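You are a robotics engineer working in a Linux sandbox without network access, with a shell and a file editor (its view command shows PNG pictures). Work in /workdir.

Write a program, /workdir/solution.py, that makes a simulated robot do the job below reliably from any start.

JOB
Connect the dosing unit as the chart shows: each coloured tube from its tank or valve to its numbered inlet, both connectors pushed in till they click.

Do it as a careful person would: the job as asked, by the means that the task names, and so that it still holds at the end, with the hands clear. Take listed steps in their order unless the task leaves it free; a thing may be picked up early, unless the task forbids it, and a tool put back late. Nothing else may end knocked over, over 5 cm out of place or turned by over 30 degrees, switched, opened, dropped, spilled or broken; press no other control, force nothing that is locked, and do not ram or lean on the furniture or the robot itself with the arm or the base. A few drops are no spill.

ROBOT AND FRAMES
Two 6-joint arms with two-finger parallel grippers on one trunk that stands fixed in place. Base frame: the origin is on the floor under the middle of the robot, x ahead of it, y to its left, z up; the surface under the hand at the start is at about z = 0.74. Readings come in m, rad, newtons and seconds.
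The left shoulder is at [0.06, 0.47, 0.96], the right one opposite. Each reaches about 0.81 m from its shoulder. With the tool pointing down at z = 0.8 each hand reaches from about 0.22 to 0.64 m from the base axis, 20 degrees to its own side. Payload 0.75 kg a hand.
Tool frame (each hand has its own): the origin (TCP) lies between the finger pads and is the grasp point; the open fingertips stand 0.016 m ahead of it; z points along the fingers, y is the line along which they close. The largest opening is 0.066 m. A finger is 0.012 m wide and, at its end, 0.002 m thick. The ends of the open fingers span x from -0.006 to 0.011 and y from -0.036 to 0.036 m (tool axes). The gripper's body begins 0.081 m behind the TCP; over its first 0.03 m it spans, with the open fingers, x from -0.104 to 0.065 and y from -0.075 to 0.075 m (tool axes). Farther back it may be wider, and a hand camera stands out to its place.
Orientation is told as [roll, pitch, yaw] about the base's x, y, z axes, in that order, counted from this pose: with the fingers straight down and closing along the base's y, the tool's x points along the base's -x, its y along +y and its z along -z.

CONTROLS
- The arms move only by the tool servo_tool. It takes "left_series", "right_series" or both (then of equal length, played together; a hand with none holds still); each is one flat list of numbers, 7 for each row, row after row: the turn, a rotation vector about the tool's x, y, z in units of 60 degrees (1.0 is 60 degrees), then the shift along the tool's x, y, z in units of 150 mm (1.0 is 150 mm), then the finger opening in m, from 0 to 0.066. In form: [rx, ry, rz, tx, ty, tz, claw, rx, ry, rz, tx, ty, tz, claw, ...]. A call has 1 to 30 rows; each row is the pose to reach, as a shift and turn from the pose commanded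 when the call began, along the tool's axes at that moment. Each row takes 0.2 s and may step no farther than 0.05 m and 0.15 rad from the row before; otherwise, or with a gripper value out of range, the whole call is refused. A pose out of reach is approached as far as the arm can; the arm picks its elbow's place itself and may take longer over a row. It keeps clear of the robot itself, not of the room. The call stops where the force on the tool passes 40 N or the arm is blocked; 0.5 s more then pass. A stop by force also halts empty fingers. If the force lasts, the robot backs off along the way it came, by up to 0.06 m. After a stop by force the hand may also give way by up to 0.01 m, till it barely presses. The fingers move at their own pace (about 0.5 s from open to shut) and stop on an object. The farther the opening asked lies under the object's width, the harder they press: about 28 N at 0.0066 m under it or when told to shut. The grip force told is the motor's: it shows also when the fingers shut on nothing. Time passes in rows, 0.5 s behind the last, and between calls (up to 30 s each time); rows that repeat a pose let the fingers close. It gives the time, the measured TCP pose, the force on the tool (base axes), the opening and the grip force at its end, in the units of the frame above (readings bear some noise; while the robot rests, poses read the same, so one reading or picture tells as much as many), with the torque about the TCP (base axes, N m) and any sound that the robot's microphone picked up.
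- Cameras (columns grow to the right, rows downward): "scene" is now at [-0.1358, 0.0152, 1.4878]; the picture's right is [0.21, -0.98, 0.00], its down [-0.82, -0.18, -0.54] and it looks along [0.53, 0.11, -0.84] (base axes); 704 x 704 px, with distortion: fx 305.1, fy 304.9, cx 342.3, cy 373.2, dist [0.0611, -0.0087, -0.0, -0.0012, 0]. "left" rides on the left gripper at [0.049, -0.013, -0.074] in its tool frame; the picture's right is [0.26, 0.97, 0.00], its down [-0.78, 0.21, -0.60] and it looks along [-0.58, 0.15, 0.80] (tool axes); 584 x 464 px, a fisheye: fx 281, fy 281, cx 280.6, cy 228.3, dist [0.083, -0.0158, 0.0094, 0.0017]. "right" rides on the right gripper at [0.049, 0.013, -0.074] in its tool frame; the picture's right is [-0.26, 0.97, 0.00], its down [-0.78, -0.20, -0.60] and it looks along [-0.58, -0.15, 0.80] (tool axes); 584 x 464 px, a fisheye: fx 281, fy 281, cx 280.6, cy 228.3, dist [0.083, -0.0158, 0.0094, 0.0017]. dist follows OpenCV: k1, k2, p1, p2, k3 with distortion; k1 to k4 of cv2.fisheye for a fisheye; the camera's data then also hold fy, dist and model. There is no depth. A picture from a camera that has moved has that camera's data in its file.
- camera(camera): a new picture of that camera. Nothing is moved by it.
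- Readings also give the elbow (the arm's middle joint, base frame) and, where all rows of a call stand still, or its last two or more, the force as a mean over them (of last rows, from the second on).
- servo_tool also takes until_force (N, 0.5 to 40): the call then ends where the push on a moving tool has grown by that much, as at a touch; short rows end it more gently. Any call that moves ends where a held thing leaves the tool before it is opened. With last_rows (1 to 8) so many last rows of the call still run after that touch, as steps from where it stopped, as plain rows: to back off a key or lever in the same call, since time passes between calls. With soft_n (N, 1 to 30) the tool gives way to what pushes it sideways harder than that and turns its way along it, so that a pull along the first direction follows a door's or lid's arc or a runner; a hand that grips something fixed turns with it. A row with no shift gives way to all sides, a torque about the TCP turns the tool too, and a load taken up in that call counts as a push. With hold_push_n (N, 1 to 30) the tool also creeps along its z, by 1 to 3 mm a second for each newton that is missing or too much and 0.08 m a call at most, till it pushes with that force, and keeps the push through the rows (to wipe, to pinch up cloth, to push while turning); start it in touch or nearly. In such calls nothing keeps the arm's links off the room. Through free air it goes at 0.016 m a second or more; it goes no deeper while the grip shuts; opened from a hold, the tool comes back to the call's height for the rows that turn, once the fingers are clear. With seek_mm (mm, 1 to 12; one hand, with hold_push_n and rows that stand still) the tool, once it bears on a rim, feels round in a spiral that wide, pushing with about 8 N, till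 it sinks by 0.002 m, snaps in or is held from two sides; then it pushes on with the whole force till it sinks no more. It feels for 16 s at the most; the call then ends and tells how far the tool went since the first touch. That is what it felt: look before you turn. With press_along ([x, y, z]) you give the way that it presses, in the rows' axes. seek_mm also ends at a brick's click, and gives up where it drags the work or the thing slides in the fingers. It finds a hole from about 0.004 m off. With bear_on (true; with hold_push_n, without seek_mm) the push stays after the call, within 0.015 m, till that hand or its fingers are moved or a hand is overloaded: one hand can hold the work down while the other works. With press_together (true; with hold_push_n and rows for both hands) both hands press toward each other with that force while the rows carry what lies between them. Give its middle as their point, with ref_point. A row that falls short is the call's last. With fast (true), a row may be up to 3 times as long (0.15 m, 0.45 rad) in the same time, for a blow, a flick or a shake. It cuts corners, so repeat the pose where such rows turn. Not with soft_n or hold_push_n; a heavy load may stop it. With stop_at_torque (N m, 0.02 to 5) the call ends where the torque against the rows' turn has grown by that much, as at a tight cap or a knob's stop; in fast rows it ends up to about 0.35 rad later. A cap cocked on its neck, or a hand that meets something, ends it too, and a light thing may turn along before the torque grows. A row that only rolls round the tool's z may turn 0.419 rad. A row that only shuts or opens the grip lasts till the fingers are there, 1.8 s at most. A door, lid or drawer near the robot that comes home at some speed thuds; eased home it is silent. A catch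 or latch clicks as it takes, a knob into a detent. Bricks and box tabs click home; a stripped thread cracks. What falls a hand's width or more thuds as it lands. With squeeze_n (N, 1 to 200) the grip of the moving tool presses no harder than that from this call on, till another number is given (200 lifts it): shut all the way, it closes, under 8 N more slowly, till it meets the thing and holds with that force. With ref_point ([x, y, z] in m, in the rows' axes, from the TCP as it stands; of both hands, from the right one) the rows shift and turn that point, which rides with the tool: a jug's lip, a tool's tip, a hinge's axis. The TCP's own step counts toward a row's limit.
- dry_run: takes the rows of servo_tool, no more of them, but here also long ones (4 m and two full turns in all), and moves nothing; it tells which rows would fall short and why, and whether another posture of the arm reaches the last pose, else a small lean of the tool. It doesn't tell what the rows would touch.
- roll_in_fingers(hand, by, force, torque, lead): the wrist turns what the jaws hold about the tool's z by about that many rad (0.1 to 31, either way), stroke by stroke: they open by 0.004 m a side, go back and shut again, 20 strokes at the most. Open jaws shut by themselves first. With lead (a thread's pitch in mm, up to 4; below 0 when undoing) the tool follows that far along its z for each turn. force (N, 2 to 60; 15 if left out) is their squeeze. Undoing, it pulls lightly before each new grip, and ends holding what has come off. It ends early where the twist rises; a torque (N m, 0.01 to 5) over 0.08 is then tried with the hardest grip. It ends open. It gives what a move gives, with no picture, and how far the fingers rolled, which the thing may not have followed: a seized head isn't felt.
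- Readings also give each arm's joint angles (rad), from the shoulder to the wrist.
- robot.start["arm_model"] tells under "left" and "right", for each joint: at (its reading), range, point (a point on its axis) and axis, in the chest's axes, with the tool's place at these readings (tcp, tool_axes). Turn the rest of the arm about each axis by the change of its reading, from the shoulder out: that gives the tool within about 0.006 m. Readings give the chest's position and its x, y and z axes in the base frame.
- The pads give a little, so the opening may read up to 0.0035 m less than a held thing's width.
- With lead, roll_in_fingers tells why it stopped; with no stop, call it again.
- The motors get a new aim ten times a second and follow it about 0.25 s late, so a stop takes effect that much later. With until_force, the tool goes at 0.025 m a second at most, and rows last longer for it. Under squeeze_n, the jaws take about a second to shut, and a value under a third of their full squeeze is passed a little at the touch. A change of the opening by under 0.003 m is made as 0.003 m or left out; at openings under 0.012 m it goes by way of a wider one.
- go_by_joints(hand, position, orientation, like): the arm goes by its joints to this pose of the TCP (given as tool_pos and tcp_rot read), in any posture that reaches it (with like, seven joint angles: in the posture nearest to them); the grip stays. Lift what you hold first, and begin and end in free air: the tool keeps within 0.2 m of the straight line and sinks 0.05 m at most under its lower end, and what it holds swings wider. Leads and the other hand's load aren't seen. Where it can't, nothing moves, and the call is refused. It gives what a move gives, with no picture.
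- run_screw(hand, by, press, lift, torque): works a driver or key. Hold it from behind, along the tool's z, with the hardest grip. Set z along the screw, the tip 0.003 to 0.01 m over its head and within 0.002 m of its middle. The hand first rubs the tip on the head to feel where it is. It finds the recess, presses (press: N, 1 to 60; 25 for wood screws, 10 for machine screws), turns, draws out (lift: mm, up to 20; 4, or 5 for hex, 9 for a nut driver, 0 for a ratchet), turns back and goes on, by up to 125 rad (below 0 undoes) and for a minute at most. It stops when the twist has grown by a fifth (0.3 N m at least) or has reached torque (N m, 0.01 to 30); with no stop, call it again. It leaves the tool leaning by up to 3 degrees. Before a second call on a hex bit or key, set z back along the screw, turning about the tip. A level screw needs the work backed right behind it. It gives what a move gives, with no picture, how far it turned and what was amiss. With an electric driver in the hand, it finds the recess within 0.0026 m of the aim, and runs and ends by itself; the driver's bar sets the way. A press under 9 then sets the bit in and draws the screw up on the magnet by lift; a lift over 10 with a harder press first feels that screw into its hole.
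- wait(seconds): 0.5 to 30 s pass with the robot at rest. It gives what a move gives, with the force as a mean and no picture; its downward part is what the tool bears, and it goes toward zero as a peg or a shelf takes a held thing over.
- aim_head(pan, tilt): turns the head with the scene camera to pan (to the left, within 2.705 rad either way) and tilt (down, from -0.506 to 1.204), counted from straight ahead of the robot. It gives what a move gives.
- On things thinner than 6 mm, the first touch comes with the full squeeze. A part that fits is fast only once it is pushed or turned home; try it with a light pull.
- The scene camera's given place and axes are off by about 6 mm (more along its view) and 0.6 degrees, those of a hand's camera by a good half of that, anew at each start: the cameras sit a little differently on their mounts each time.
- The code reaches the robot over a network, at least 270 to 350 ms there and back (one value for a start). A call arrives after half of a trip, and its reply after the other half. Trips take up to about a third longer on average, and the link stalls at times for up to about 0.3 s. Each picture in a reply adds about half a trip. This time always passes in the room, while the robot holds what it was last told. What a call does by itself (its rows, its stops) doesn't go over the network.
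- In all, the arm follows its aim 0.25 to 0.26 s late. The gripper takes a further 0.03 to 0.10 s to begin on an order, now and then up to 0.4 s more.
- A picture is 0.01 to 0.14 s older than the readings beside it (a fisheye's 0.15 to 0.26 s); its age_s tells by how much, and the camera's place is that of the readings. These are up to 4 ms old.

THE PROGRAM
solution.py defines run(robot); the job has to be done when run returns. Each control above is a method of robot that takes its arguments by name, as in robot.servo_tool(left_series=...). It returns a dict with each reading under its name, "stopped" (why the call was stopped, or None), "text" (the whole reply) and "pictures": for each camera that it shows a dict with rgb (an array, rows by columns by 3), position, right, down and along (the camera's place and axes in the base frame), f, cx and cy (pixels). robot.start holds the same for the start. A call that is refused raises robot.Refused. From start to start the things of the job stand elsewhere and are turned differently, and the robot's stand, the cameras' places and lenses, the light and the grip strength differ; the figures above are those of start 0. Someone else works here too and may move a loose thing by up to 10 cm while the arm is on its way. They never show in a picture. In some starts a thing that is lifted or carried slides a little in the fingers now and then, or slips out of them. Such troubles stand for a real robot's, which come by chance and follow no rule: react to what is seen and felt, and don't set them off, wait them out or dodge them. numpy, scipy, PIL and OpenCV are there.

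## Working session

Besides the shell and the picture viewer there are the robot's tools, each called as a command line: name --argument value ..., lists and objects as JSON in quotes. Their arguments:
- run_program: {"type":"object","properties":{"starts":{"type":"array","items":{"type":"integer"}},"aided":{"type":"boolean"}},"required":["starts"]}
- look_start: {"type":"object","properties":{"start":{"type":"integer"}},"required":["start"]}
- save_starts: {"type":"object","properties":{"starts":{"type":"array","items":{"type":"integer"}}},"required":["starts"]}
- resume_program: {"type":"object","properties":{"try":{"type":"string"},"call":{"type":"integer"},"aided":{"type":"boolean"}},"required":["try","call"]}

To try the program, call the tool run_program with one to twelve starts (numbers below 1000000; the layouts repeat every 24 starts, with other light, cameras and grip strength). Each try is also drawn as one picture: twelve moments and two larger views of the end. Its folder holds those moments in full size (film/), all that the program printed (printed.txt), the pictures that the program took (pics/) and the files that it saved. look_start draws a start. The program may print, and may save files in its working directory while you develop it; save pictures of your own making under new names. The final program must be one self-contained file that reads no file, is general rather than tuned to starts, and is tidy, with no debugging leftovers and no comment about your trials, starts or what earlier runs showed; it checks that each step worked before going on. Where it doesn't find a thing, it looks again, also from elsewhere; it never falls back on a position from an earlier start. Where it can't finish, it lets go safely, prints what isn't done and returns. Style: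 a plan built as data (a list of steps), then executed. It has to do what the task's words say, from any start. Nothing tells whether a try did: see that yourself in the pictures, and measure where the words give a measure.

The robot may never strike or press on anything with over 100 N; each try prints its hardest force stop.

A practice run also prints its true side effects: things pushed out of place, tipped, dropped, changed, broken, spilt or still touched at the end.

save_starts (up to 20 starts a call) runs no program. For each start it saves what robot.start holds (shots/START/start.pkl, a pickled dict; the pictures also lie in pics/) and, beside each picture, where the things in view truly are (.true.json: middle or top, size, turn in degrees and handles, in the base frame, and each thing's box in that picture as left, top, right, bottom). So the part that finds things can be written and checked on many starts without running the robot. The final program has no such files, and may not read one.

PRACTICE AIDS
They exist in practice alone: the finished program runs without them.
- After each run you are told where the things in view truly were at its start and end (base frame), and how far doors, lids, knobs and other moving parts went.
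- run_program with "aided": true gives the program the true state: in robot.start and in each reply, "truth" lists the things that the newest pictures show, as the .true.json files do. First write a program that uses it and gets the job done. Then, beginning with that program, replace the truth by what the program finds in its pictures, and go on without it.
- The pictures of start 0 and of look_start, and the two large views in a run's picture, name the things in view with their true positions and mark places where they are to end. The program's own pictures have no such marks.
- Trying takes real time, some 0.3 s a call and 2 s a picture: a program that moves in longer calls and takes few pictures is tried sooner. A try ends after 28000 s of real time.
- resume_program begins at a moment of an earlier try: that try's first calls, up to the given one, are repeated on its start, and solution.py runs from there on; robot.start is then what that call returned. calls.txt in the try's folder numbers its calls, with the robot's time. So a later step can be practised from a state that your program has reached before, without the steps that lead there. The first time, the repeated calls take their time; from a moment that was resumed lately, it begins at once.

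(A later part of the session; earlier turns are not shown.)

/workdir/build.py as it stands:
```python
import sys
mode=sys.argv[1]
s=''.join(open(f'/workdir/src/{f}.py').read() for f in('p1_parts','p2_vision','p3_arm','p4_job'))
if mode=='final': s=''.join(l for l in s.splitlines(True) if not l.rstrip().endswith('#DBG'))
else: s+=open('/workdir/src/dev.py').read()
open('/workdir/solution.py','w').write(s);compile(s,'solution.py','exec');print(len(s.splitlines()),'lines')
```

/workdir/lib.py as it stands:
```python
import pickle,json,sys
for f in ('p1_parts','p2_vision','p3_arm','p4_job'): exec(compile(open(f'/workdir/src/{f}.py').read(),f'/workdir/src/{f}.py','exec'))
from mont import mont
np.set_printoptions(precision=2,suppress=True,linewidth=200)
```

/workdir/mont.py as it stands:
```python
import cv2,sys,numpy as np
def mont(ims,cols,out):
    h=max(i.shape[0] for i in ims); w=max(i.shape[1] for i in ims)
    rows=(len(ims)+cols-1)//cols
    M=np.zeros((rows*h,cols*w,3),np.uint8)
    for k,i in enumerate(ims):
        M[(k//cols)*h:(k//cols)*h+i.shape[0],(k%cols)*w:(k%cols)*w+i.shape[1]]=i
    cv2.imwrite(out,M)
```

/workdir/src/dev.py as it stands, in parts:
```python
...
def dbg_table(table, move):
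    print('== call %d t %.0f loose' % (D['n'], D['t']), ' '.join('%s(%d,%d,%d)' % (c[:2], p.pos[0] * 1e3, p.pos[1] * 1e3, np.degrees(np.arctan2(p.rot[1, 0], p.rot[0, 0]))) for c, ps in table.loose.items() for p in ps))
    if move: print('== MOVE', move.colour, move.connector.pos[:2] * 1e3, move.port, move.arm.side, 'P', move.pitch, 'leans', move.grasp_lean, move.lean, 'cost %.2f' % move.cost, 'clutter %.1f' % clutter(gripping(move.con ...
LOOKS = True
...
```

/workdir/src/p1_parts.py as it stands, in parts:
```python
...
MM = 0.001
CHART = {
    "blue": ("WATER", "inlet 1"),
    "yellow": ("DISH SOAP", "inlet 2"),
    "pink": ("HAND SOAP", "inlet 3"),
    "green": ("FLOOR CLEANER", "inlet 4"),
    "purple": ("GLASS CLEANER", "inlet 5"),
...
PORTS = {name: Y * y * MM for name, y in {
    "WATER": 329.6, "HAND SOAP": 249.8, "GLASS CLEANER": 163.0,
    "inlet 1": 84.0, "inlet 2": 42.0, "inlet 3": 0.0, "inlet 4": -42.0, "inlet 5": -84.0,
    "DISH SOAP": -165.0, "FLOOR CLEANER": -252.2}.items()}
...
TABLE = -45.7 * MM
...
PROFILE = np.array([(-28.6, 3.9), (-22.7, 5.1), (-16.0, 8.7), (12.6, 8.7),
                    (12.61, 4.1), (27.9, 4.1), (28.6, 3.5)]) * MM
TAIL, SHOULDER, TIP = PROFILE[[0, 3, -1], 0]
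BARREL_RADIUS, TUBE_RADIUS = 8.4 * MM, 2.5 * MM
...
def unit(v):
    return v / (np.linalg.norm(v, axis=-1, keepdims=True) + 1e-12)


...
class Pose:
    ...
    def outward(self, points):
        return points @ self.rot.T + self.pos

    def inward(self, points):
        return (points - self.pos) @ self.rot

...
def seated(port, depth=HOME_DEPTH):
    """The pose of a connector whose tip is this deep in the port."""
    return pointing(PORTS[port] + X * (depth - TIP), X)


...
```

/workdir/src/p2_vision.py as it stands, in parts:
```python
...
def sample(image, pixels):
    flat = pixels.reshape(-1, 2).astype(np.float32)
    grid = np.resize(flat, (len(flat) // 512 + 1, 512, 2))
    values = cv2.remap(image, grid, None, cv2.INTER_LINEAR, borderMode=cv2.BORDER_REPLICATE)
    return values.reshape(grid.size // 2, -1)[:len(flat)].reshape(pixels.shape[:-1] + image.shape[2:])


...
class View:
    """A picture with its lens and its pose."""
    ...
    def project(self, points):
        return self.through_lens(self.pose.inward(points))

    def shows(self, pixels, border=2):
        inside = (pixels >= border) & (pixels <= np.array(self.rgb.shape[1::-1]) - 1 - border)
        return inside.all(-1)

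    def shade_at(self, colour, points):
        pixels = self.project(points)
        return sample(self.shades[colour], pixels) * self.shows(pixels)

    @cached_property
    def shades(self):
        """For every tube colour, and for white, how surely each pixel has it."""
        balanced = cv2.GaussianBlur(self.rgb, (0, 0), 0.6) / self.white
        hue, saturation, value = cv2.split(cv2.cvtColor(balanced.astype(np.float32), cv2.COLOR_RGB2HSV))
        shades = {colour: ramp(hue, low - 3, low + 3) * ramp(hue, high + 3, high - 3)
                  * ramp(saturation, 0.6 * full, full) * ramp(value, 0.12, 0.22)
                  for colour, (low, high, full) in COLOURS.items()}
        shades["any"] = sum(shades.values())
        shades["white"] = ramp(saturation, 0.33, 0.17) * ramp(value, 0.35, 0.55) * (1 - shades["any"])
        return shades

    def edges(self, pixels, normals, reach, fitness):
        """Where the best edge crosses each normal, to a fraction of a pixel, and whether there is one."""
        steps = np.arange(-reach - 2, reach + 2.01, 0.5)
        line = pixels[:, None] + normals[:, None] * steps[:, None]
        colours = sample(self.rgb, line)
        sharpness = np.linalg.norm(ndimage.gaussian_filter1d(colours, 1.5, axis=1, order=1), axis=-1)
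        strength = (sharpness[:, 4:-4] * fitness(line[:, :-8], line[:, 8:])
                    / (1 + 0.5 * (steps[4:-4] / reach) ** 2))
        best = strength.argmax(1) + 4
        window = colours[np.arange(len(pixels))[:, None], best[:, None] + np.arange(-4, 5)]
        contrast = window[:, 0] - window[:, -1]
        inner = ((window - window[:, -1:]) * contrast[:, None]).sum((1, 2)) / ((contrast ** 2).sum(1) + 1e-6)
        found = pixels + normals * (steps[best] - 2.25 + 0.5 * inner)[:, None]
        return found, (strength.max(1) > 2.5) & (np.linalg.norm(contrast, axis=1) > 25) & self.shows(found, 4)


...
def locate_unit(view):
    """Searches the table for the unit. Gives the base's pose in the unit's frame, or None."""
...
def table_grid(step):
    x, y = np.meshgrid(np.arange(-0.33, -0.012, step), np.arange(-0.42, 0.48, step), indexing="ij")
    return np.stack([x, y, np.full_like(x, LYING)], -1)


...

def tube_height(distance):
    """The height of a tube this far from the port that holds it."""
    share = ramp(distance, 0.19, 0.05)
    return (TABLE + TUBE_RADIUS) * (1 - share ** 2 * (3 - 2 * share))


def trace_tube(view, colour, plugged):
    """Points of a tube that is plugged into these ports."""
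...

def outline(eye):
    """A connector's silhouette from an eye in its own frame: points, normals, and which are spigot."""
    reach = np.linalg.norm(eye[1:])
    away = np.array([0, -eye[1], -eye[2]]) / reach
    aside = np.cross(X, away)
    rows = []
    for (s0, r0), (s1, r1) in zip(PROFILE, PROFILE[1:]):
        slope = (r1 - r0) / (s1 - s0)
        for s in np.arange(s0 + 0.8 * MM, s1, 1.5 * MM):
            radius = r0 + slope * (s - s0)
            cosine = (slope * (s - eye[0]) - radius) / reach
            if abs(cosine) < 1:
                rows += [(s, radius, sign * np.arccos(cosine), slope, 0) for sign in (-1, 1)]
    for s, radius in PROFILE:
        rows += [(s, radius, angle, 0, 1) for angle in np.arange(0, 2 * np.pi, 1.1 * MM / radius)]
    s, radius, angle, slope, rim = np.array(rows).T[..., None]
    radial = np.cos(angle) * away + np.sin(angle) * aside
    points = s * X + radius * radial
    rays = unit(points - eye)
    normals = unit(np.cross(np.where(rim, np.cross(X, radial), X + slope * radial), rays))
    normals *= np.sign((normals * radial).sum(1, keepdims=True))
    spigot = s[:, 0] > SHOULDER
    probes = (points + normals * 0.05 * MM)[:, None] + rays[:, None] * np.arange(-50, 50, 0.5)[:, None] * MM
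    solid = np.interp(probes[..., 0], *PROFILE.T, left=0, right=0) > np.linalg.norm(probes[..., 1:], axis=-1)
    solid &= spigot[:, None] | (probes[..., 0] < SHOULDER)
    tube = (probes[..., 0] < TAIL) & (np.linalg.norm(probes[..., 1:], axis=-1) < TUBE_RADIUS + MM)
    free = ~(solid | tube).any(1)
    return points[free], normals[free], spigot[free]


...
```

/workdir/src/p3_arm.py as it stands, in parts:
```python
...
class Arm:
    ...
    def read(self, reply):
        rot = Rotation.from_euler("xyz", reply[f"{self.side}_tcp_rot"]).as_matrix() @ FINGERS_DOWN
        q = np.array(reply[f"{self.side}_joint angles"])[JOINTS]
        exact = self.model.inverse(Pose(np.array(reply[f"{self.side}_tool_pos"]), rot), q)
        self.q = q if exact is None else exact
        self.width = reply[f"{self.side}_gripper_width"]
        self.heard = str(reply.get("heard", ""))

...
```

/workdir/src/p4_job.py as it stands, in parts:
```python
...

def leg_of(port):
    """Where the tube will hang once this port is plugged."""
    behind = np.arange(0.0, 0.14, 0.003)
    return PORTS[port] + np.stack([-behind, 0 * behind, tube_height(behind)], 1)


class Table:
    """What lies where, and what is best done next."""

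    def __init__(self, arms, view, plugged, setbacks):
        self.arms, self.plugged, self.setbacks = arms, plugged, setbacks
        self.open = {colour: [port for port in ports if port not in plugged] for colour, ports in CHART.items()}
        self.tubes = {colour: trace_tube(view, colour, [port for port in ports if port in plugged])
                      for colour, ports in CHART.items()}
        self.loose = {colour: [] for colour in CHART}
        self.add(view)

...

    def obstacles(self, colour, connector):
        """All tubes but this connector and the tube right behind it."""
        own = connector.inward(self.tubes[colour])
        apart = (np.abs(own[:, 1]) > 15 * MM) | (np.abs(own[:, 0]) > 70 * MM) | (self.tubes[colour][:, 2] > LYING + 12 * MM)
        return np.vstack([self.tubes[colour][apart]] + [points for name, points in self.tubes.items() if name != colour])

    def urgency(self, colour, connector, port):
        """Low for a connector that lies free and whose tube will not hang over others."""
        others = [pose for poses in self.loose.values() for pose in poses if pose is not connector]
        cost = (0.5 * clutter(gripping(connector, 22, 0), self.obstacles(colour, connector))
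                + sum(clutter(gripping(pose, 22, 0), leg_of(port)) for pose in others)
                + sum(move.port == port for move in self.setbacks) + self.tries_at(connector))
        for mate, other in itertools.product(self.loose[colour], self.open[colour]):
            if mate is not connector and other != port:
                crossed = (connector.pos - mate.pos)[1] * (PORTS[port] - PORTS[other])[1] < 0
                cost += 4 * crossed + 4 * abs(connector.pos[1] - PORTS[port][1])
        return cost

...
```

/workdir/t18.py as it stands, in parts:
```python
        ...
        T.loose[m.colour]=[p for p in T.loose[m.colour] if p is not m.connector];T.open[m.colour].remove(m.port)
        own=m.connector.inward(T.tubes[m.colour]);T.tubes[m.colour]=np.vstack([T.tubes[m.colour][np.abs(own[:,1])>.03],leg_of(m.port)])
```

View /workdir/v/top.png

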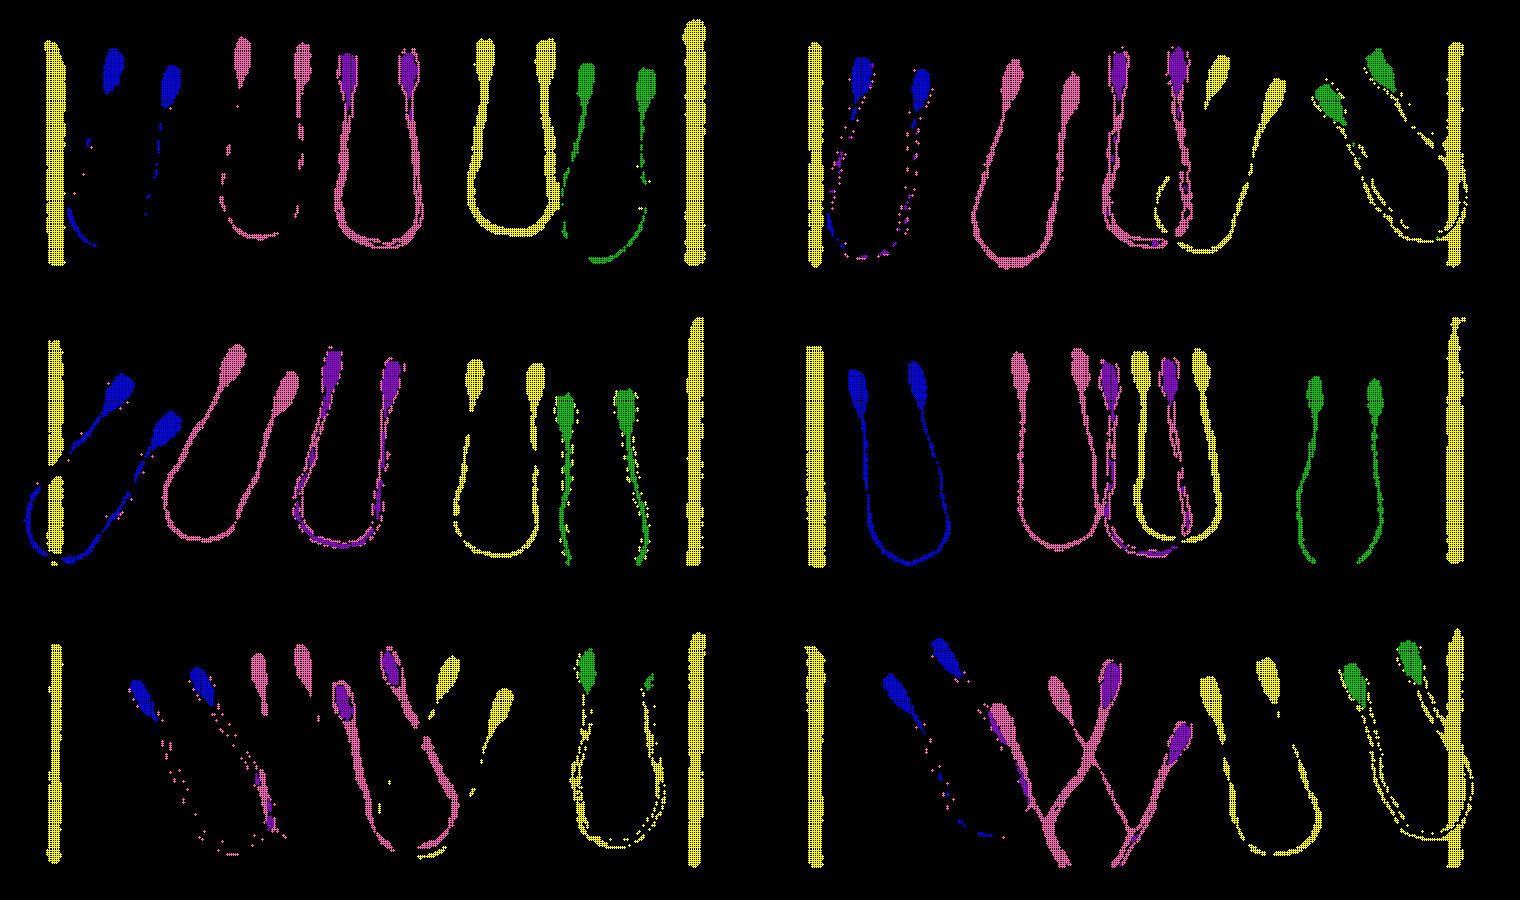

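```bash
cd /workdir && python - <<'E'
p='src/p2_vision.py';s=open(p).read()
a=s.index('def tube_height(');b=s.index('def outline(eye)')
s=s[:a]+'''def leg_of(port, bend=0.0, twist=0.0):
    """The part of a plugged tube that hangs in the air; it curves sideways by the bend and the twist."""
    length = np.arange(0.0, 0.15, 0.003)
    share = length / 0.15
    heading = share * (bend + twist * share)
    behind = np.cumsum(np.cos(heading)) * 0.003 - TAIL - SHOULDER
    sag = (TABLE + TUBE_RADIUS) * share ** 2 * (3 - 2 * share)
    return PORTS[port] + np.stack([-behind - 2 * SHOULDER, np.cumsum(np.sin(heading)) * 0.003, sag], 1)


def trace_leg(view, port):
    legs = np.array([leg_of(port, bend, twist) for bend in np.arange(-2, 2.01, 0.1) for twist in np.arange(-1, 1.01, 0.25)])
    barrel = sample(view.rgb, view.project(seated(port).outward(X * np.array([[-10], [-5], [0]]) * MM))).mean(0)
    pixels = view.project(legs)
    tint = unit(view.off_colour(barrel, sample(view.ground, pixels)))
    return legs[(sample(view.tints, pixels) * tint).sum(-1).clip(-0.02, 0.1).sum(1).argmax()]


def lying_tubes(view):
    """Points of the table on which something thin and coloured shows."""
    grid = table_grid(2 * MM) + Z * (TUBE_RADIUS - BARREL_RADIUS)
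    thin = np.linalg.norm(sample(view.tints, view.project(grid)), axis=-1) > 0.055
    pieces, _ = ndimage.label(thin)
    return grid[thin & (np.bincount(pieces.ravel())[pieces] > 20)]


'''+s[b:]
s=s.replace('''    def edges(self, pixels''','''    @cached_property
    def ground(self):
        """The picture without its thin things."""
        return cv2.medianBlur(self.rgb.astype(np.uint8), 9).astype(np.float32)

    @cached_property
    def tints(self):
        return self.off_colour(cv2.GaussianBlur(self.rgb, (0, 0), 0.6), self.ground)

    def off_colour(self, colours, ground):
        """The part of these colours that no lighter or darker ground explains."""
        colours, ground = colours / self.white, unit(ground / self.white)
        return colours - ground * (colours * ground).sum(-1, keepdims=True)

    def edges(self, pixels''')
s=s.replace("behind = np.cumsum(np.cos(heading)) * 0.003 - TAIL - SHOULDER","behind = np.cumsum(np.cos(heading)) * 0.003 + SHOULDER - TAIL").replace("-behind - 2 * SHOULDER,","-behind,")
open(p,'w').write(s)
E
cat > t19.py <<'E'
from lib import *
from PIL import Image
ims=[]
for st in (0,4,6,8,15,23):
    L=pickle.load(open(f'runs/012_start{st}/log.pkl','rb'))
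    v=View([o['pictures']['scene'] for o in L[1:] if 'scene' in o.get('pictures',{})][0]);base=locate_unit(v)
    im=np.zeros((300,760,3),np.uint8)
    x,y=np.meshgrid(.01-.0012*np.arange(300),.48-.0012*np.arange(760),indexing='ij')
    im[...,0]=(np.linalg.norm(sample(v.tints,v.project(np.stack([x,y,0*x+TABLE+.0025],-1))),axis=-1)*2500).clip(0,255)
    for p in lying_tubes(v): cv2.circle(im,(int((.48-p[1])/.0012),int((0.01-p[0])/.0012)),1,(255,255,255),-1)
    ims.append(im)
Image.fromarray(np.vstack([np.hstack(ims[i:i+2]) for i in (0,2,4)])).save('v/top.png')
E
python t19.py
```

```text
(no output)
```

View /workdir/v/top.png

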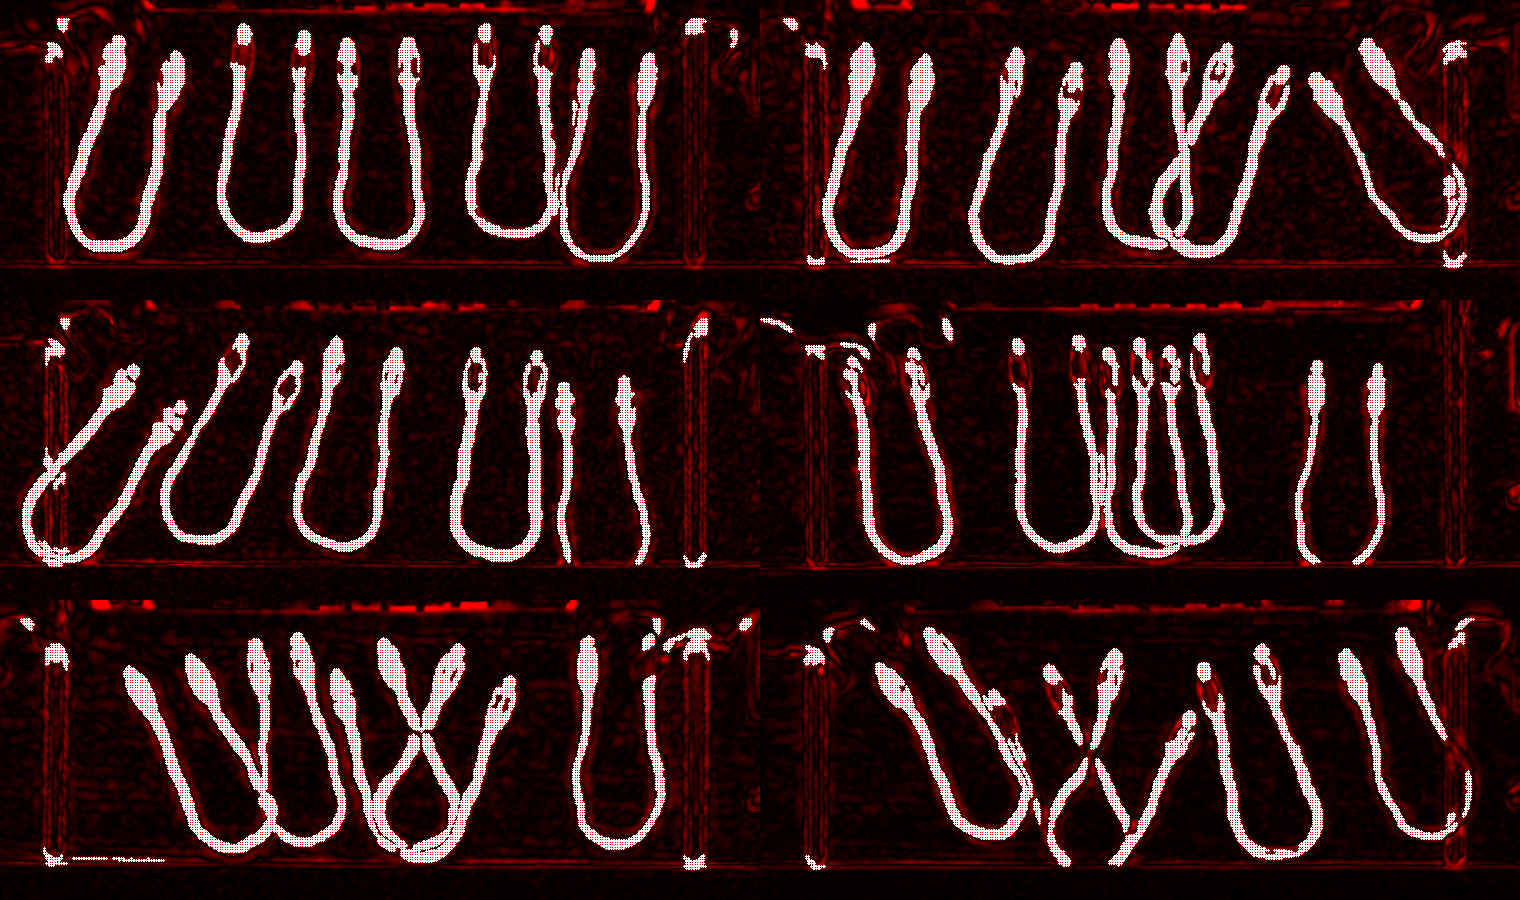

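```bash
cd /workdir && python - <<'E'
p='src/p2_vision.py';s=open(p).read()
s=s.replace('''    thin = np.linalg.norm(sample(view.tints, view.project(grid)), axis=-1) > 0.055
    pieces, _ = ndimage.label(thin)
    return grid[thin & (np.bincount(pieces.ravel())[pieces] > 20)]
''','''    tint = np.linalg.norm(sample(view.tints, view.project(grid)), axis=-1)
    pieces, _ = ndimage.label(tint > 0.055)
    return grid[(pieces > 0) & (np.bincount(pieces.ravel())[pieces] > 20) & (tint > 0.75 * ndimage.maximum_filter(tint, 5))]
''')
s=s.replace('''def leg_of(port''','''def hull_of(connector):
    """Points on the top and the sides of a connector."""
    along = np.linspace(TAIL, TIP, 20)[:, None]
    return connector.outward(X * along + np.array([-Y, Z, Y])[:, None] * np.interp(along, *PROFILE.T)).reshape(-1, 3)


def leg_of(port''')
open(p,'w').write(s)
p='src/p4_job.py';s=open(p).read()
a=s.index('def leg_of(port)');b=s.index('class Table')
s=s[:a]+s[b:]
s=s.replace('''        self.tubes = {colour: trace_tube(view, colour, [port for port in ports if port in plugged])
                      for colour, ports in CHART.items()}
''','''        self.lying = lying_tubes(view)
        self.hanging = [points for port in plugged for points in (trace_leg(view, port), hull_of(seated(port)))]
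''')
a=s.index('    def obstacles(');b=s.index('    def urgency')
s=s[:a]+'''    def others(self, connector):
        return [pose for poses in self.loose.values() for pose in poses if pose is not connector]

    def obstacles(self, connector):
        """Points on all tubes and connectors but this one."""
        apart = (np.abs(connector.inward(self.lying)[:, :2]) > (45 * MM, 13 * MM)).any(1)
        return np.vstack([self.lying[apart], *self.hanging, *map(hull_of, self.others(connector))])

'''+s[b:]
s=s.replace('''        others = [pose for poses in self.loose.values() for pose in poses if pose is not connector]
''','').replace("for pose in others)","for pose in self.others(connector))").replace("self.obstacles(colour, connector)","self.obstacles(connector)")
open(p,'w').write(s)
p='src/dev.py';s=open(p).read()
s=s.replace("table.obstacles(move.colour, move.connector)","table.obstacles(move.connector)")
open(p,'w').write(s)
p='t18.py';s=open(p).read()
s=s.replace("own=m.connector.inward(T.tubes[m.colour]);T.tubes[m.colour]=np.vstack([T.tubes[m.colour][np.abs(own[:,1])>.03],leg_of(m.port)])","own=m.connector.inward(T.lying);T.lying=T.lying[np.abs(own[:,1])>.015];T.hanging.append(leg_of(m.port))")
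open(p,'w').write(s)
E
python build.py dev && python t18.py | head -34
```

```text
1239 lines
0 [0.53 0.01 0.79] 0.8506078720092773 bl(-71,340,-14) bl(-90,271,-12) ye(-57,-101,0) ye(-57,-173,-4) pi(-57,186,-3) pi(-65,115,-3) gr(-93,-293,-5) gr(-87,-222,-5) pu(-73,-9,0) pu(-74,61,0)
    yellow [ -57.22 -173.89] DISH SOAP right 24 0 0 0.06 None 0.3s
    green [ -93.38 -293.22] FLOOR CLEANER right 12 0 0 0.30 None 0.3s
    green [ -87.36 -222.29] inlet 4 right 30 0 0 0.65 None 0.3s
    yellow [ -57.77 -101.7 ] inlet 2 right 30 0 0 2.26 [-120.    15.   -37.3] 1.5s
    purple [-73.87 -10.  ] inlet 5 right 24 0 0 0.87 None 0.2s
    pink [-65.24 115.09] inlet 3 left 24 0 -10 1.24 None 0.2s
    purple [-74.92  61.43] GLASS CLEANER left 24 0 0 0.90 None 0.2s
    blue [-90.18 271.43] inlet 1 left 18 10 0 0.43 None 0.3s
    pink [-57.75 186.95] HAND SOAP left 24 10 0 2.43 None 0.3s
    blue [-71.05 340.45] WATER left 12 10 0 1.24 None 0.3s
4 [ 0.53 -0.1   0.79] 0.6465435028076172 bl(-80,354,-12) bl(-94,284,-12) ye(-104,-137,-23) ye(-77,-71,-24) pi(-101,105,-12) pi(-85,176,-12) gr(-72,-258,33) gr(-112,-198,33) pu(-69,-19,0) pu(-74,50,0)
    blue [-80.26 354.9 ] WATER left 12 0 0 0.30 None 0.4s
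    yellow [-104.74 -137.5 ] DISH SOAP right 12 10 0 0.94 None 0.3s
    blue [-94.75 284.36] inlet 1 left 24 10 -20 2.23 None 0.3s
    pink [-86.   176.03] HAND SOAP left 24 10 0 0.68 None 0.3s
    purple [-74.97  50.  ] GLASS CLEANER left 24 -20 0 2.16 None 0.9s
    yellow [-77.38 -71.19] inlet 2 right 24 10 0 1.17 None 0.3s
    purple [-69.99 -20.  ] inlet 5 right 24 -10 0 0.37 None 0.3s
    pink [-101.49  105.07] inlet 3 right 30 10 0 1.99 None 0.2s
    green [ -73.   -258.76] FLOOR CLEANER right 12 -20 0 1.75 None 0.3s
    green [-112.48 -198.31] inlet 4 right 12 -20 0 1.53 None 0.3s
6 [0.53 0.01 0.79] 0.5890655517578125 bl(-100,332,-36) bl(-144,275,-36) ye(-87,-161,0) ye(-82,-89,0) pi(-98,132,-24) pi(-66,196,-24) gr(-119,-268,0) gr(-125,-197,1) pu(-71,80,-12) pu(-84,9,-12)
    yellow [ -87.58 -161.42] DISH SOAP right 24 0 0 0.06 None 0.3s
    yellow [-82.91 -89.69] inlet 2 right 18 0 0 2.03 [-120.    -6.   -37.3] 1.2s
    green [-125.35 -197.06] inlet 4 right 18 0 10 0.48 None 0.3s
    purple [-84.27   9.03] inlet 5 right 24 10 0 0.70 None 0.2s
    purple [-71.63  80.  ] GLASS CLEANER left 24 0 0 0.06 None 0.3s
    green [-119.49 -268.77] FLOOR CLEANER right 24 -10 0 0.37 None 0.3s
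    blue [-100.54  332.24] WATER left 12 20 0 1.81 None 0.3s
    blue [-144.83  275.75] inlet 1 left 12 20 0 1.53 None 0.3s
    pink [-66.56 196.64] HAND SOAP left 18 0 0 0.28 None 0.3s
    pink [-98.63 132.21] inlet 3 left 30 20 -10 2.56 None 0.3s
8 [0.53 0.06 0.79] 0.6417632102966309 bl(-95,360,11) bl(-86,289,10) ye(-69,-49,0) ye(-72,22,0) pi(-71,94,0) pi(-76,166,0) gr(-101,-185,0) gr(-106,-256,0) pu(-83,-12,0) pu(-87,59,0)
```

run_program --starts '[0]' --aided true

```text
start 0: the program ran to its end; ended at 1027 s after 776 calls; force stops 1, the hardest at 40 N; side effects: none; picture: runs/015_start0/film.png
truly, at the start (base frame, m): green tube middle [0.308, -0.241, 0.743]; green connector middle [0.439, -0.217, 0.748], turned -95.0 degrees; green connector middle [0.432, -0.289, 0.748], turned -95.0 degrees; pink tube middle [0.335, 0.169, 0.743]; pink connector middle [0.466, 0.192, 0.748], turned -96.0 degrees; pink connector middle [0.459, 0.121, 0.748], turned -96.0 degrees; blue tube middle [0.322, 0.347, 0.743]; blue connector middle [0.455, 0.346, 0.748], turned -106.0 degrees; blue connector middle [0.435, 0.277, 0.748], turned -106.0 degrees; yellow tube middle [0.337, -0.13, 0.743]; yellow connector middle [0.465, -0.096, 0.748], turned -91.0 degrees; yellow connector middle [0.464, -0.168, 0.748], turned -91.0 degrees; purple tube middle [0.322, 0.029, 0.743]; purple connector middle [0.45, 0.067, 0.748], turned -89.0 degrees; purple connector middle [0.451, -0.005, 0.748], turned -89.0 degrees; return spring middle [0.386, 0.51, 0.751], turned -90.0 degrees
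truly, at the end (base frame, m): green tube middle [0.405, -0.139, 0.764]; green connector middle [0.511, -0.037, 0.786], turned -90.0 degrees; green connector middle [0.513, -0.247, 0.786], turned -90.0 degrees; pink tube middle [0.4, 0.134, 0.762]; pink connector middle [0.513, 0.255, 0.786], turned -89.0 degrees; pink connector middle [0.512, 0.005, 0.786], turned -90.0 degrees; blue tube middle [0.399, 0.211, 0.765]; blue connector middle [0.513, 0.335, 0.786], turned -90.0 degrees; blue connector middle [0.513, 0.089, 0.786], turned -90.0 degrees; yellow tube middle [0.395, -0.056, 0.76]; yellow connector middle [0.513, 0.047, 0.786], turned -90.0 degrees; yellow connector middle [0.513, -0.16, 0.786], turned -90.0 degrees; purple tube middle [0.397, 0.047, 0.761]; purple connector middle [0.513, 0.168, 0.786], turned -90.0 degrees; purple connector middle [0.505, -0.08, 0.785], turned -88.0 degrees; cup peg middle [0.416, -0.431, 0.792], turned -90.0 degrees
 -22.7 -14.4 -30.6   9.7   6.9]  0.0152
   push [11.  1.  6.] tip [27.5  0.4 -3.2] lead [-72.5 -22.5 -14.3 -28.8   9.7   4.3]  0.0152
   push [12.5  0.6  6. ] tip [27.5  0.1 -3.3] lead [-86.8 -23.7 -12.5 -32.1   9.5   8.1]  0.0152
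   push [12.5  0.5  6. ] tip [27.6  0.3 -3.3] lead [-86.6 -22.8 -14.7 -27.6  10.9   5.5]  0.0152
   push [14.   0.2  6. ] tip [27.6  0.2 -3.4] lead [-99.6 -23.7 -14.5 -28.2  11.2   5.9]  0.0152
   push [14.  -0.1  6. ] tip [27.7  0.  -3.3] lead [-101.3  -23.   -14.9  -27.2   11.6    6.5]  0.0152
   push [15.5 -0.1  6. ] tip [27.9 -0.1 -3.5] lead [-111.   -23.9  -15.6  -27.3   12.4    7.2]  0.0152
   push [15.5  0.   6. ] tip [28.  -0.3 -3.5] lead [-110.1  -23.6  -16.7  -27.4   12.1    7.4]  0.0152
   push [17.   0.4  6. ] tip [28.3 -0.1 -3.7] lead [-116.5  -24.1  -18.8  -26.    13.7    7.9]  0.0152
   push [17.   0.5  6. ] tip [28.3 -0.1 -3.8] lead [-114.8  -23.5  -21.3  -23.7   14.1    6.1]  0.0152
   push [18.5  0.7  6. ] tip [28.6 -0.3 -3.9] lead [-121.4  -24.8  -20.4  -27.3   14.1   10.4]  0.0152
   push [18.5  1.1  6. ] tip [28.7 -0.4 -3.9] lead [-120.9  -24.8  -21.6  -28.3   13.5    9.5]  0.0152
   push [20.   1.6  6. ] tip [28.8 -0.4 -4. ] lead [-121.6  -25.9  -22.8  -30.    13.5    9.3]  0.0152
   push [20.   2.1  6. ] tip [31.1 -1.1 -2.6] lead [-116.1  -24.6  -24.   -23.    14.4    7.2]  0.0156
   push [21.5  3.5  6. ] tip [32.2 -0.7 -1. ] lead [-119.6  -23.8  -25.3  -34.9    9.5   14.8]  0.0156
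   push [21.5  4.2  6. ] tip [34.4 -0.2  1.1] lead [-112.2  -23.6  -22.4  -36.7    6.3   15.3]  0.0156
   push [23.   4.5  4.6] tip [36.6  0.1  2.8] lead [-119.2  -19.8  -25.5  -27.7    0.4    6.4]  0.0156
   push [23.   4.4  2.6] tip [41.7  0.3  6.4] lead [-114.6  -12.8  -17.3  -21.1   -1.9    3. ]  0.0156
  #762 last q0.00 m0 at [ 12.5 -83.7   6.8] ax [0.3 1. ] hand [-3.7  0.1 42.2] 77.1 ERR [31.4  1.3  6.4] yaw -2.7 tilt 1
  !! stopped 763 stopped in row 8 (right hand): the held thing left the tool; the commanded pose is now the measured one
the right arm was stopped; trying again
== call 768 t 1011 loose pu(-13,-91,-36)
== MOVE purple [-13.4 -91.4] inlet 5 right P 12 leans 10 0 cost 2.86 clutter 0.1 
  #770 sight q0.22 m2 at [ -10.9 -103.6  -49.4] ax [-15.4  32.2] hand [-4.3 -7.1 84.7] -19.3 ERR [ 10.  -18.6 -48.8] yaw -20.9 tilt 3
the purple connector is not where it was seen; trying again
== call 775 t 1026 loose pu(-13,-89,-167)
Not done: the purple tube is not plugged into inlet 5.
END calls 776 t 1025.5 cpu 35.859582858
```

```bash
cd /workdir; wc -l runs/015_start0/printed.txt; grep -v "push \[" runs/015_start0/printed.txt | cut -c1-200 | head -130
```

```text
649 runs/015_start0/printed.txt
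left 13
left 7
left 9
left 5
left 11
left mount [-0.2  4.5  4. ] [-0.5 -0.3  0.1  2.2  0.2  1.8]
right 12
right 9
right 11
right 6
right 4
right mount [-0.1 -1.8 -2.2] [ 0.8  0.3  0.2 -3.5 -0.5 -2.8]
== call 27 t 40 loose bl(-71,340,-12) bl(-90,271,-12) ye(-59,-174,0) ye(-57,-101,0) pi(-57,187,-2) pi(-65,115,-4) gr(-94,-294,-3) gr(-86,-222,-4) pu(-74,-10,0) pu(-75,61,0)
== MOVE yellow [ -59.1 -174.4] DISH SOAP right P 24 leans 0 0 cost 0.06 clutter 0.0 
  #29 sight q1.00 m1* at [ -61.5 -173.1  -37.7] ax [-0.9 -0.4] hand [-1.  -0.5 71.4] 24.0 ERR [ 0.4 -0.1 -0.1] yaw 0.1 tilt 0
  #31 sight q1.00 m1* at [ -61.1 -173.2  -38. ] ax [-0.8 -0. ] hand [-2.8 -0.8 51.9] 23.5 ERR [ 0.8 -0.2 -0.4] yaw 0.2 tilt 0
  #33 sight q0.99 m1* at [ -61.2 -173.1  -37.9] ax [-0.8  0. ] hand [-2.2 -0.3 26.1] 23.8 ERR [ 0.7 -0.1 -0.3] yaw 0.2 tilt 0
  #35 sight q0.99 m1* at [ -60.7 -173.2  -38.3] ax [-0.8  0.2] hand [-3.3 -2.  13.7] 23.5 ERR [ 1.2 -0.2 -0.7] yaw 0.2 tilt 0
   grasp miss [-0.7 -2.   0.8]
  #39 held q0.71 m1* at [ -62.1 -165.6    0.2] ax [1.2 2.1] hand [-4.1 -0.1 12.9] 21.3 ERR [ 1.8 -0.6 -1.2] yaw 0.2 tilt 1
   tip [-33.5   0.    1.2]
  #41 held q0.84 m1* at [ -55.9 -164.7   -0.8] ax [-0.2 -0.5] hand [-4.  -0.1 12.7] 21.4 ERR [ 1.   0.3 -1.2] yaw -0.2 tilt -1
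   tip [-27.3   0.2  -1.1]
  #43 held q0.84 m2* at [ -46.3 -166.4   -0.6] ax [ 0.1 -0. ] hand [-3.9 -0.1 12.5] 21.4 ERR [ 0.6 -0.4 -1. ] yaw 0.1 tilt -1
   tip [-17.7  -1.3  -0.6]
  #45 held q0.90 m2 at [ -38.1 -164.4    0.5] ax [-0.2 -0.1] hand [-3.9 -0.1 12.5] 21.2 ERR [ 0.8 -0.4 -0.9] yaw -0.2 tilt -1
   tip [-9.5  0.5  0.4]
   tip [-4.  -0.8 -1.6]
   tip [-1.4  0.6 -0.4]
  #48 last q0.00 m0 at [ -29.8 -164.2   -0.4] ax [-0.  0.] hand [-3.9 -0.1 12.5] 21.2 ERR [ 1.1 -0.2 -0.8] yaw -0.0 tilt -1
  #68 last q0.00 m0 at [ -15.5 -164.5    0.1] ax [-0.3 -0.4] hand [-3.9 -0.1 12.5] 21.2 ERR [ 1.4 -0.5 -1.3] yaw 0.7 tilt -2
  #71 held q0.75 m1* at [ -60.7 -165.8    0.8] ax [-1.2 -0.5] hand [-3.6 -0.2 12.7] 21.9 ERR [ 1.2  0.2 -1.6] yaw -0.2 tilt -1
   tip [-32.1  -1.4   0.6]
  #73 held q0.79 m1* at [ -52.1 -163.2    1.3] ax [0.5 0.2] hand [-3.5 -0.2 12.5] 22.1 ERR [ 0.8 -0.2 -1.1] yaw 0.5 tilt 0
   tip [-23.5   2.1   1.4]
  #75 held q0.88 m2* at [ -46.4 -166.3   -0.7] ax [-0.2 -0.2] hand [-3.4 -0.2 12.3] 22.2 ERR [ 0.5 -0.3 -1.1] yaw -0.2 tilt -1
   tip [-17.8  -1.4  -0.8]
  #77 held q0.88 m1 at [ -38.4 -165.2    0.8] ax [-0.2  0.1] hand [-3.4 -0.1 12.4] 22.0 ERR [ 0.5 -0.2 -0.6] yaw -0.2 tilt -1
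   tip [-9.8 -0.3  0.9]
   tip [-4.8  0.9  0.1]
   tip [-0.5 -0.7  0. ]
  #80 last q0.00 m0 at [ -29.2 -165.4    0.3] ax [-0.  -0.2] hand [-3.4 -0.1 12.4] 22.0 ERR [ 0.7  0.6 -1.1] yaw -0.0 tilt -1
  !! heard 89 snap
  #93 seat q1.00 m6 at [ -13.  -164.8   -0. ] ax [-0.7 -1.3] hand [-5.1  0.5 51.9] 23.0 ERR [-0.1  0.2 -0.4] yaw 0.3 tilt 0
== call 95 t 124 loose bl(-71,340,-12) bl(-90,271,-12) ye(-56,-100,0) pi(-57,187,-2) pi(-65,115,-4) gr(-94,-294,-4) gr(-86,-222,-5) pu(-74,-10,0) pu(-75,61,0)
== MOVE green [ -94.3 -294.2] FLOOR CLEANER right P 12 leans 0 0 cost 0.30 clutter 0.0 
  #97 sight q1.00 m0 at [ -93.9 -293.4  -38. ] ax [-5.3 -0.5] hand [-5.3  1.5 71.9] 12.4 ERR [ 0.   0.6 -0.4] yaw -0.3 tilt 0
  #99 sight q1.00 m0 at [ -94.  -293.4  -37.7] ax [-5.4 -0.4] hand [-2.9 -0.3 51.5] 11.9 ERR [-0.1  0.6 -0.1] yaw -0.4 tilt 0
  #101 sight q1.00 m0 at [ -93.9 -293.4  -37.7] ax [-5.4 -0.3] hand [-3.8 -0.8 26.3] 11.6 ERR [ 0.   0.6 -0.1] yaw -0.4 tilt 0
  #103 sight q0.93 m0 at [ -93.7 -293.1  -37.8] ax [-5.2  0.2] hand [-2.8  0.  11.9] 11.5 ERR [ 0.2  0.9 -0.2] yaw -0.2 tilt 0
   grasp miss [ 0.1 -0.   0.4]
  #107 held q0.76 m1* at [ -60.5 -252.9   -1.3] ax [0.4 0.1] hand [-3.6 -0.3 12.7] 11.3 ERR [ 1.4  0.1 -1.7] yaw 0.4 tilt 0
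   tip [-32.   -0.5  -1.2]
  #109 held q0.76 m1* at [ -53.4 -251.    -0.4] ax [-0.   0.2] hand [-3.7 -0.3 12.9] 11.1 ERR [ 1.5 -0.  -1.8] yaw -0.0 tilt -1
   tip [-24.8   1.2  -0.3]
  #111 held q0.84 m1* at [ -44.9 -252.    -0.6] ax [-0.2 -0.1] hand [-3.8 -0.3 13.1] 11.2 ERR [ 2. -0. -2.] yaw -0.2 tilt -1
   tip [-16.3   0.1  -0.7]
  #113 held q0.98 m0 at [ -37.6 -253.     0.3] ax [-0.2  0.2] hand [-3.4 -0.2 12.6] 10.9 ERR [ 1.3  0.  -1.1] yaw -0.2 tilt -1
   tip [-9.  -0.8  0.4]
   tip [-2.9  0.1  0.5]
   tip [-1.3  0.2  0.5]
  #116 last q0.00 m0 at [ -29.7 -251.9    0.5] ax [-0.1 -0.1] hand [-3.4 -0.2 12.6] 10.9 ERR [ 1.2  0.1 -1.9] yaw -0.1 tilt -1
  #136 last q0.00 m0 at [ -15.9 -252.1    0. ] ax [-0.  -0.3] hand [-3.4 -0.2 12.6] 10.9 ERR [ 1.  -0.1 -1.4] yaw -0.0 tilt -2
  #139 held q0.82 m1* at [ -62.8 -250.7   -1.2] ax [-0.5 -0.8] hand [-3.6 -0.2 13. ] 11.9 ERR [ 2.1 -0.7 -1.6] yaw -0.5 tilt -1
   tip [-34.2   1.3  -1.6]
  #141 held q0.78 m1* at [ -52.2 -254.2    0.4] ax [0.5 0. ] hand [-3.4 -0.3 12.9] 11.9 ERR [ 1.7 -0.2 -1. ] yaw -0.5 tilt -1
   tip [-23.6  -1.7   0.5]
  #143 held q0.84 m1* at [ -47.7 -250.8   -0.4] ax [ 0.1 -0.2] hand [-3.4 -0.3 12.8] 11.9 ERR [ 1.2 -0.8 -1.8] yaw 0.1 tilt -1
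   tip [-19.1   1.5  -0.5]
  #145 held q0.98 m0 at [ -37.3 -253.2    0.7] ax [-0.4  0.1] hand [-3.  -0.2 12.4] 11.6 ERR [ 0.6 -0.2 -1.7] yaw -0.4 tilt -1
   tip [-8.7 -1.2  0.7]
   tip [-3.5  0.6  0.2]
   tip [-0.6 -1.   0.2]
   tip [-0.5 -0.2  0.4]
  #149 last q0.00 m0 at [ -29.2 -251.9    0.1] ax [-0.4 -0. ] hand [-3.  -0.2 12.4] 11.6 ERR [ 0.7  0.1 -1.3] yaw 0.6 tilt -1
  !! heard 166 snap
  #170 seat q1.00 m1 at [ -13.5 -252.1    0.1] ax [ 0.1 -1.2] hand [-3.6  0.7 53.5] 12.4 ERR [-0.6 -0.1 -0.3] yaw 0.1 tilt -1
== call 172 t 218 loose bl(-71,340,-12) bl(-90,271,-12) ye(-57,-100,0) pi(-57,187,-2) pi(-65,115,-4) gr(-45,-194,0) pu(-75,61,0) pu(-74,-10,0)
== MOVE yellow [ -57.8 -100.2] inlet 2 right P 30 leans 0 0 cost 2.12 clutter 0.0 LAY DOWN [-120.    15.   -37.3]
  #174 sight q1.00 m1 at [ -58.5 -100.5  -38.2] ax [-2.6 -0.4] hand [-0.4  1.  74.3] 30.4 ERR [ 1.4 -0.5 -0.6] yaw -0.6 tilt 0
  #176 sight q1.00 m0 at [ -58.6 -100.5  -38. ] ax [-2.5 -0.4] hand [-0.3 -0.2 53. ] 30.1 ERR [ 1.3 -0.5 -0.4] yaw -0.5 tilt 0
  #178 sight q0.99 m0 at [ -58.8 -100.5  -37.9] ax [-2.5 -0.5] hand [-2.1  1.  29.1] 30.0 ERR [ 1.1 -0.5 -0.3] yaw -0.5 tilt 0
  #180 sight q0.85 m1 at [ -58.2 -100.6  -38. ] ax [-2.4 -0.4] hand [-2.8 -1.3 14. ] 29.8 ERR [ 1.7 -0.6 -0.4] yaw -0.4 tilt 0
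   grasp miss [-0.4 -1.3  0.8]
== call 188 t 248 loose bl(-71,340,-12) bl(-90,271,-12) ye(-120,18,45) pi(-57,187,-2) pi(-65,115,-5) gr(-45,-194,0) pu(-74,-10,0) pu(-75,61,0)
== MOVE purple [-74.  -10.8] inlet 5 right P 24 leans 0 0 cost 0.21 clutter 0.0 
  #190 sight q0.98 m2 at [-74.6 -10.4 -37.8] ax [ 0.6 -0.3] hand [-0.8 -0.9 72.5] 24.2 ERR [ 0.3 -0.4 -0.2] yaw -0.4 tilt 0
  #192 sight q0.99 m2 at [-74.2 -10.4 -38.3] ax [ 0.6 -0. ] hand [-3.1 -0.5 52.8] 23.8 ERR [ 0.7 -0.4 -0.7] yaw -0.4 tilt 0
  #194 sight q1.00 m2 at [-74.6 -10.3 -37.9] ax [ 0.5 -0.1] hand [-3.  -1.7 26.6] 24.2 ERR [ 0.3 -0.3 -0.3] yaw -0.5 tilt 0
  #196 sight q0.92 m2 at [-74.5 -10.3 -37.9] ax [0.6 0. ] hand [-1.2  0.6 12.3] 23.8 ERR [ 0.4 -0.3 -0.3] yaw -0.4 tilt 0
   grasp miss [ 1.3  0.6 -0.2]
  #200 held q0.83 m1* at [-63.8 -84.4  -0.5] ax [-0.1 -0.3] hand [-1.4 -0.3 12.6] 23.5 ERR [ 1.1 -0.4 -0.9] yaw -0.1 tilt -1
   tip [-35.2  -0.4  -0.7]
  #202 held q0.84 m2* at [-54.7 -83.7   0.1] ax [ 0.1 -0. ] hand [-1.4 -0.2 12.5] 23.5 ERR [ 1.2  0.3 -1.3] yaw 0.1 tilt 0
   tip [-26.1   0.3   0.1]
  #204 held q0.87 m1 at [-45.9 -83.8  -0.2] ax [0.3 0.8] hand [-1.5 -0.2 12.9] 22.6 ERR [ 1.   0.2 -1.6] yaw 0.3 tilt 0
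   tip [-17.3   0.3   0.2]
  #206 held q0.94 m1 at [-37.5 -85.2   0.5] ax [-0.3 -0.7] hand [-1.3 -0.2 12.5] 23.2 ERR [ 0.4 -0.2 -0.9] yaw 0.7 tilt -1
   tip [-8.9 -1.3  0.1]
   tip [-3.6  2.4 -0.4]
   tip [-0.9 -0.7 -0.8]
   tip [-1.1 -0.3  0.9]
   tip [-9.5 -2.7 -8.4]
   tip [-2.  -0.8 -0.4]
   tip [-0.7  0.6  1.9]
   tip [0.3 0.7 2.5]
  #214 last q0.00 m0 at [-27.9 -83.3   2.2] ax [-0.2  0.4] hand [-1.3 -0.2 12.5] 23.2 ERR [ 1.  -0.3 -1.2] yaw -0.2 tilt 0
  #234 last q0.00 m0 at [-16.2 -83.8   0.2] ax [-0.7 -0.1] hand [-1.3 -0.2 12.5] 23.2 ERR [ 1.7 -0.8 -1.2] yaw 0.3 tilt -2
  #237 held q0.79 m1* at [-63.6 -85.    2.3] ax [-0.6 -1.2] hand [-1.3 -0.3 12.9] 24.5 ERR [ 1.3 -0.  -1.1] yaw 0.4 tilt -2
   tip [-35.   -1.3   1.7]
  #239 held q0.83 m1* at [-53.5 -82.9  -0.2] ax [-0.  -0.5] hand [-1.3 -0.3 12.9] 24.9 ERR [ 1.4  0.1 -1.6] yaw -0.0 tilt -1
   tip [-24.9   1.1  -0.5]
  #241 held q0.78 m1 at [-45.7 -84.6  -0.9] ax [0.2 0.7] hand [-1.3 -0.2 13. ] 24.1 ERR [ 1.2  0.4 -1.3] yaw 0.2 tilt 0
   tip [-17.1  -0.5  -0.5]
  #243 held q0.86 m1 at [-37.3 -82.9   1.1] ax [ 0.  -0.1] hand [-1.2 -0.2 12.8] 24.4 ERR [ 1.6  0.1 -1.3] yaw 0.0 tilt -1
   tip [-8.7  1.1  1.1]
   tip [-4.   0.2 -0. ]
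   tip [-1.4  0.2 -0.4]
  #246 last q0.00 m0 at [-30.1 -83.5  -0.4] ax [-0.  -0.1] hand [-1.2 -0.2 12.8] 24.4 ERR [ 0.8  0.5 -1.8] yaw -0.0 tilt -1
  #266 last q0.00 m0 at [-16.7 -83.9   0.8] ax [-0.3 -0.5] hand [-1.2 -0.2 12.8] 24.4 ERR [ 1.2  0.1 -0.6] yaw 0.7 tilt -3
  #269 held q0.80 m1* at [-61.1 -83.2  -0.9] ax [ 0.  -1.8] hand [-1.2 -0.3 13.2] 26.1 ERR [ 1.8 -0.2 -1.3] yaw 0.0 tilt -2
   tip [-32.5   0.9  -1.8]
  #271 held q0.78 m2* at [-53.3 -84.3   0.9] ax [-0.1 -0.4] hand [-1.2 -0.3 13.1] 26.3 ERR [ 1.6 -0.3 -1.5] yaw -0.1 tilt -1
   tip [-24.7  -0.3   0.6]
  #273 held q0.80 m1 at [-47.2 -84.   -0.6] ax [-0.3  0.2] hand [-1.  -0.3 13. ] 26.0 ERR [ 1.7 -0.  -1. ] yaw -0.3 tilt 0
   tip [-18.6  -0.2  -0.5]
  #275 held q0.94 m1 at [-37.4 -83.8  -0.8] ax [0.4 0.2] hand [-1.  -0.2 12.9] 25.8 ERR [ 1.5  0.2 -1.2] yaw 0.4 tilt 0
   tip [-8.8  0.4 -0.7]
   tip [-4.2  0.7  0.6]
   tip [-1.1 -0.1 -0.1]
```

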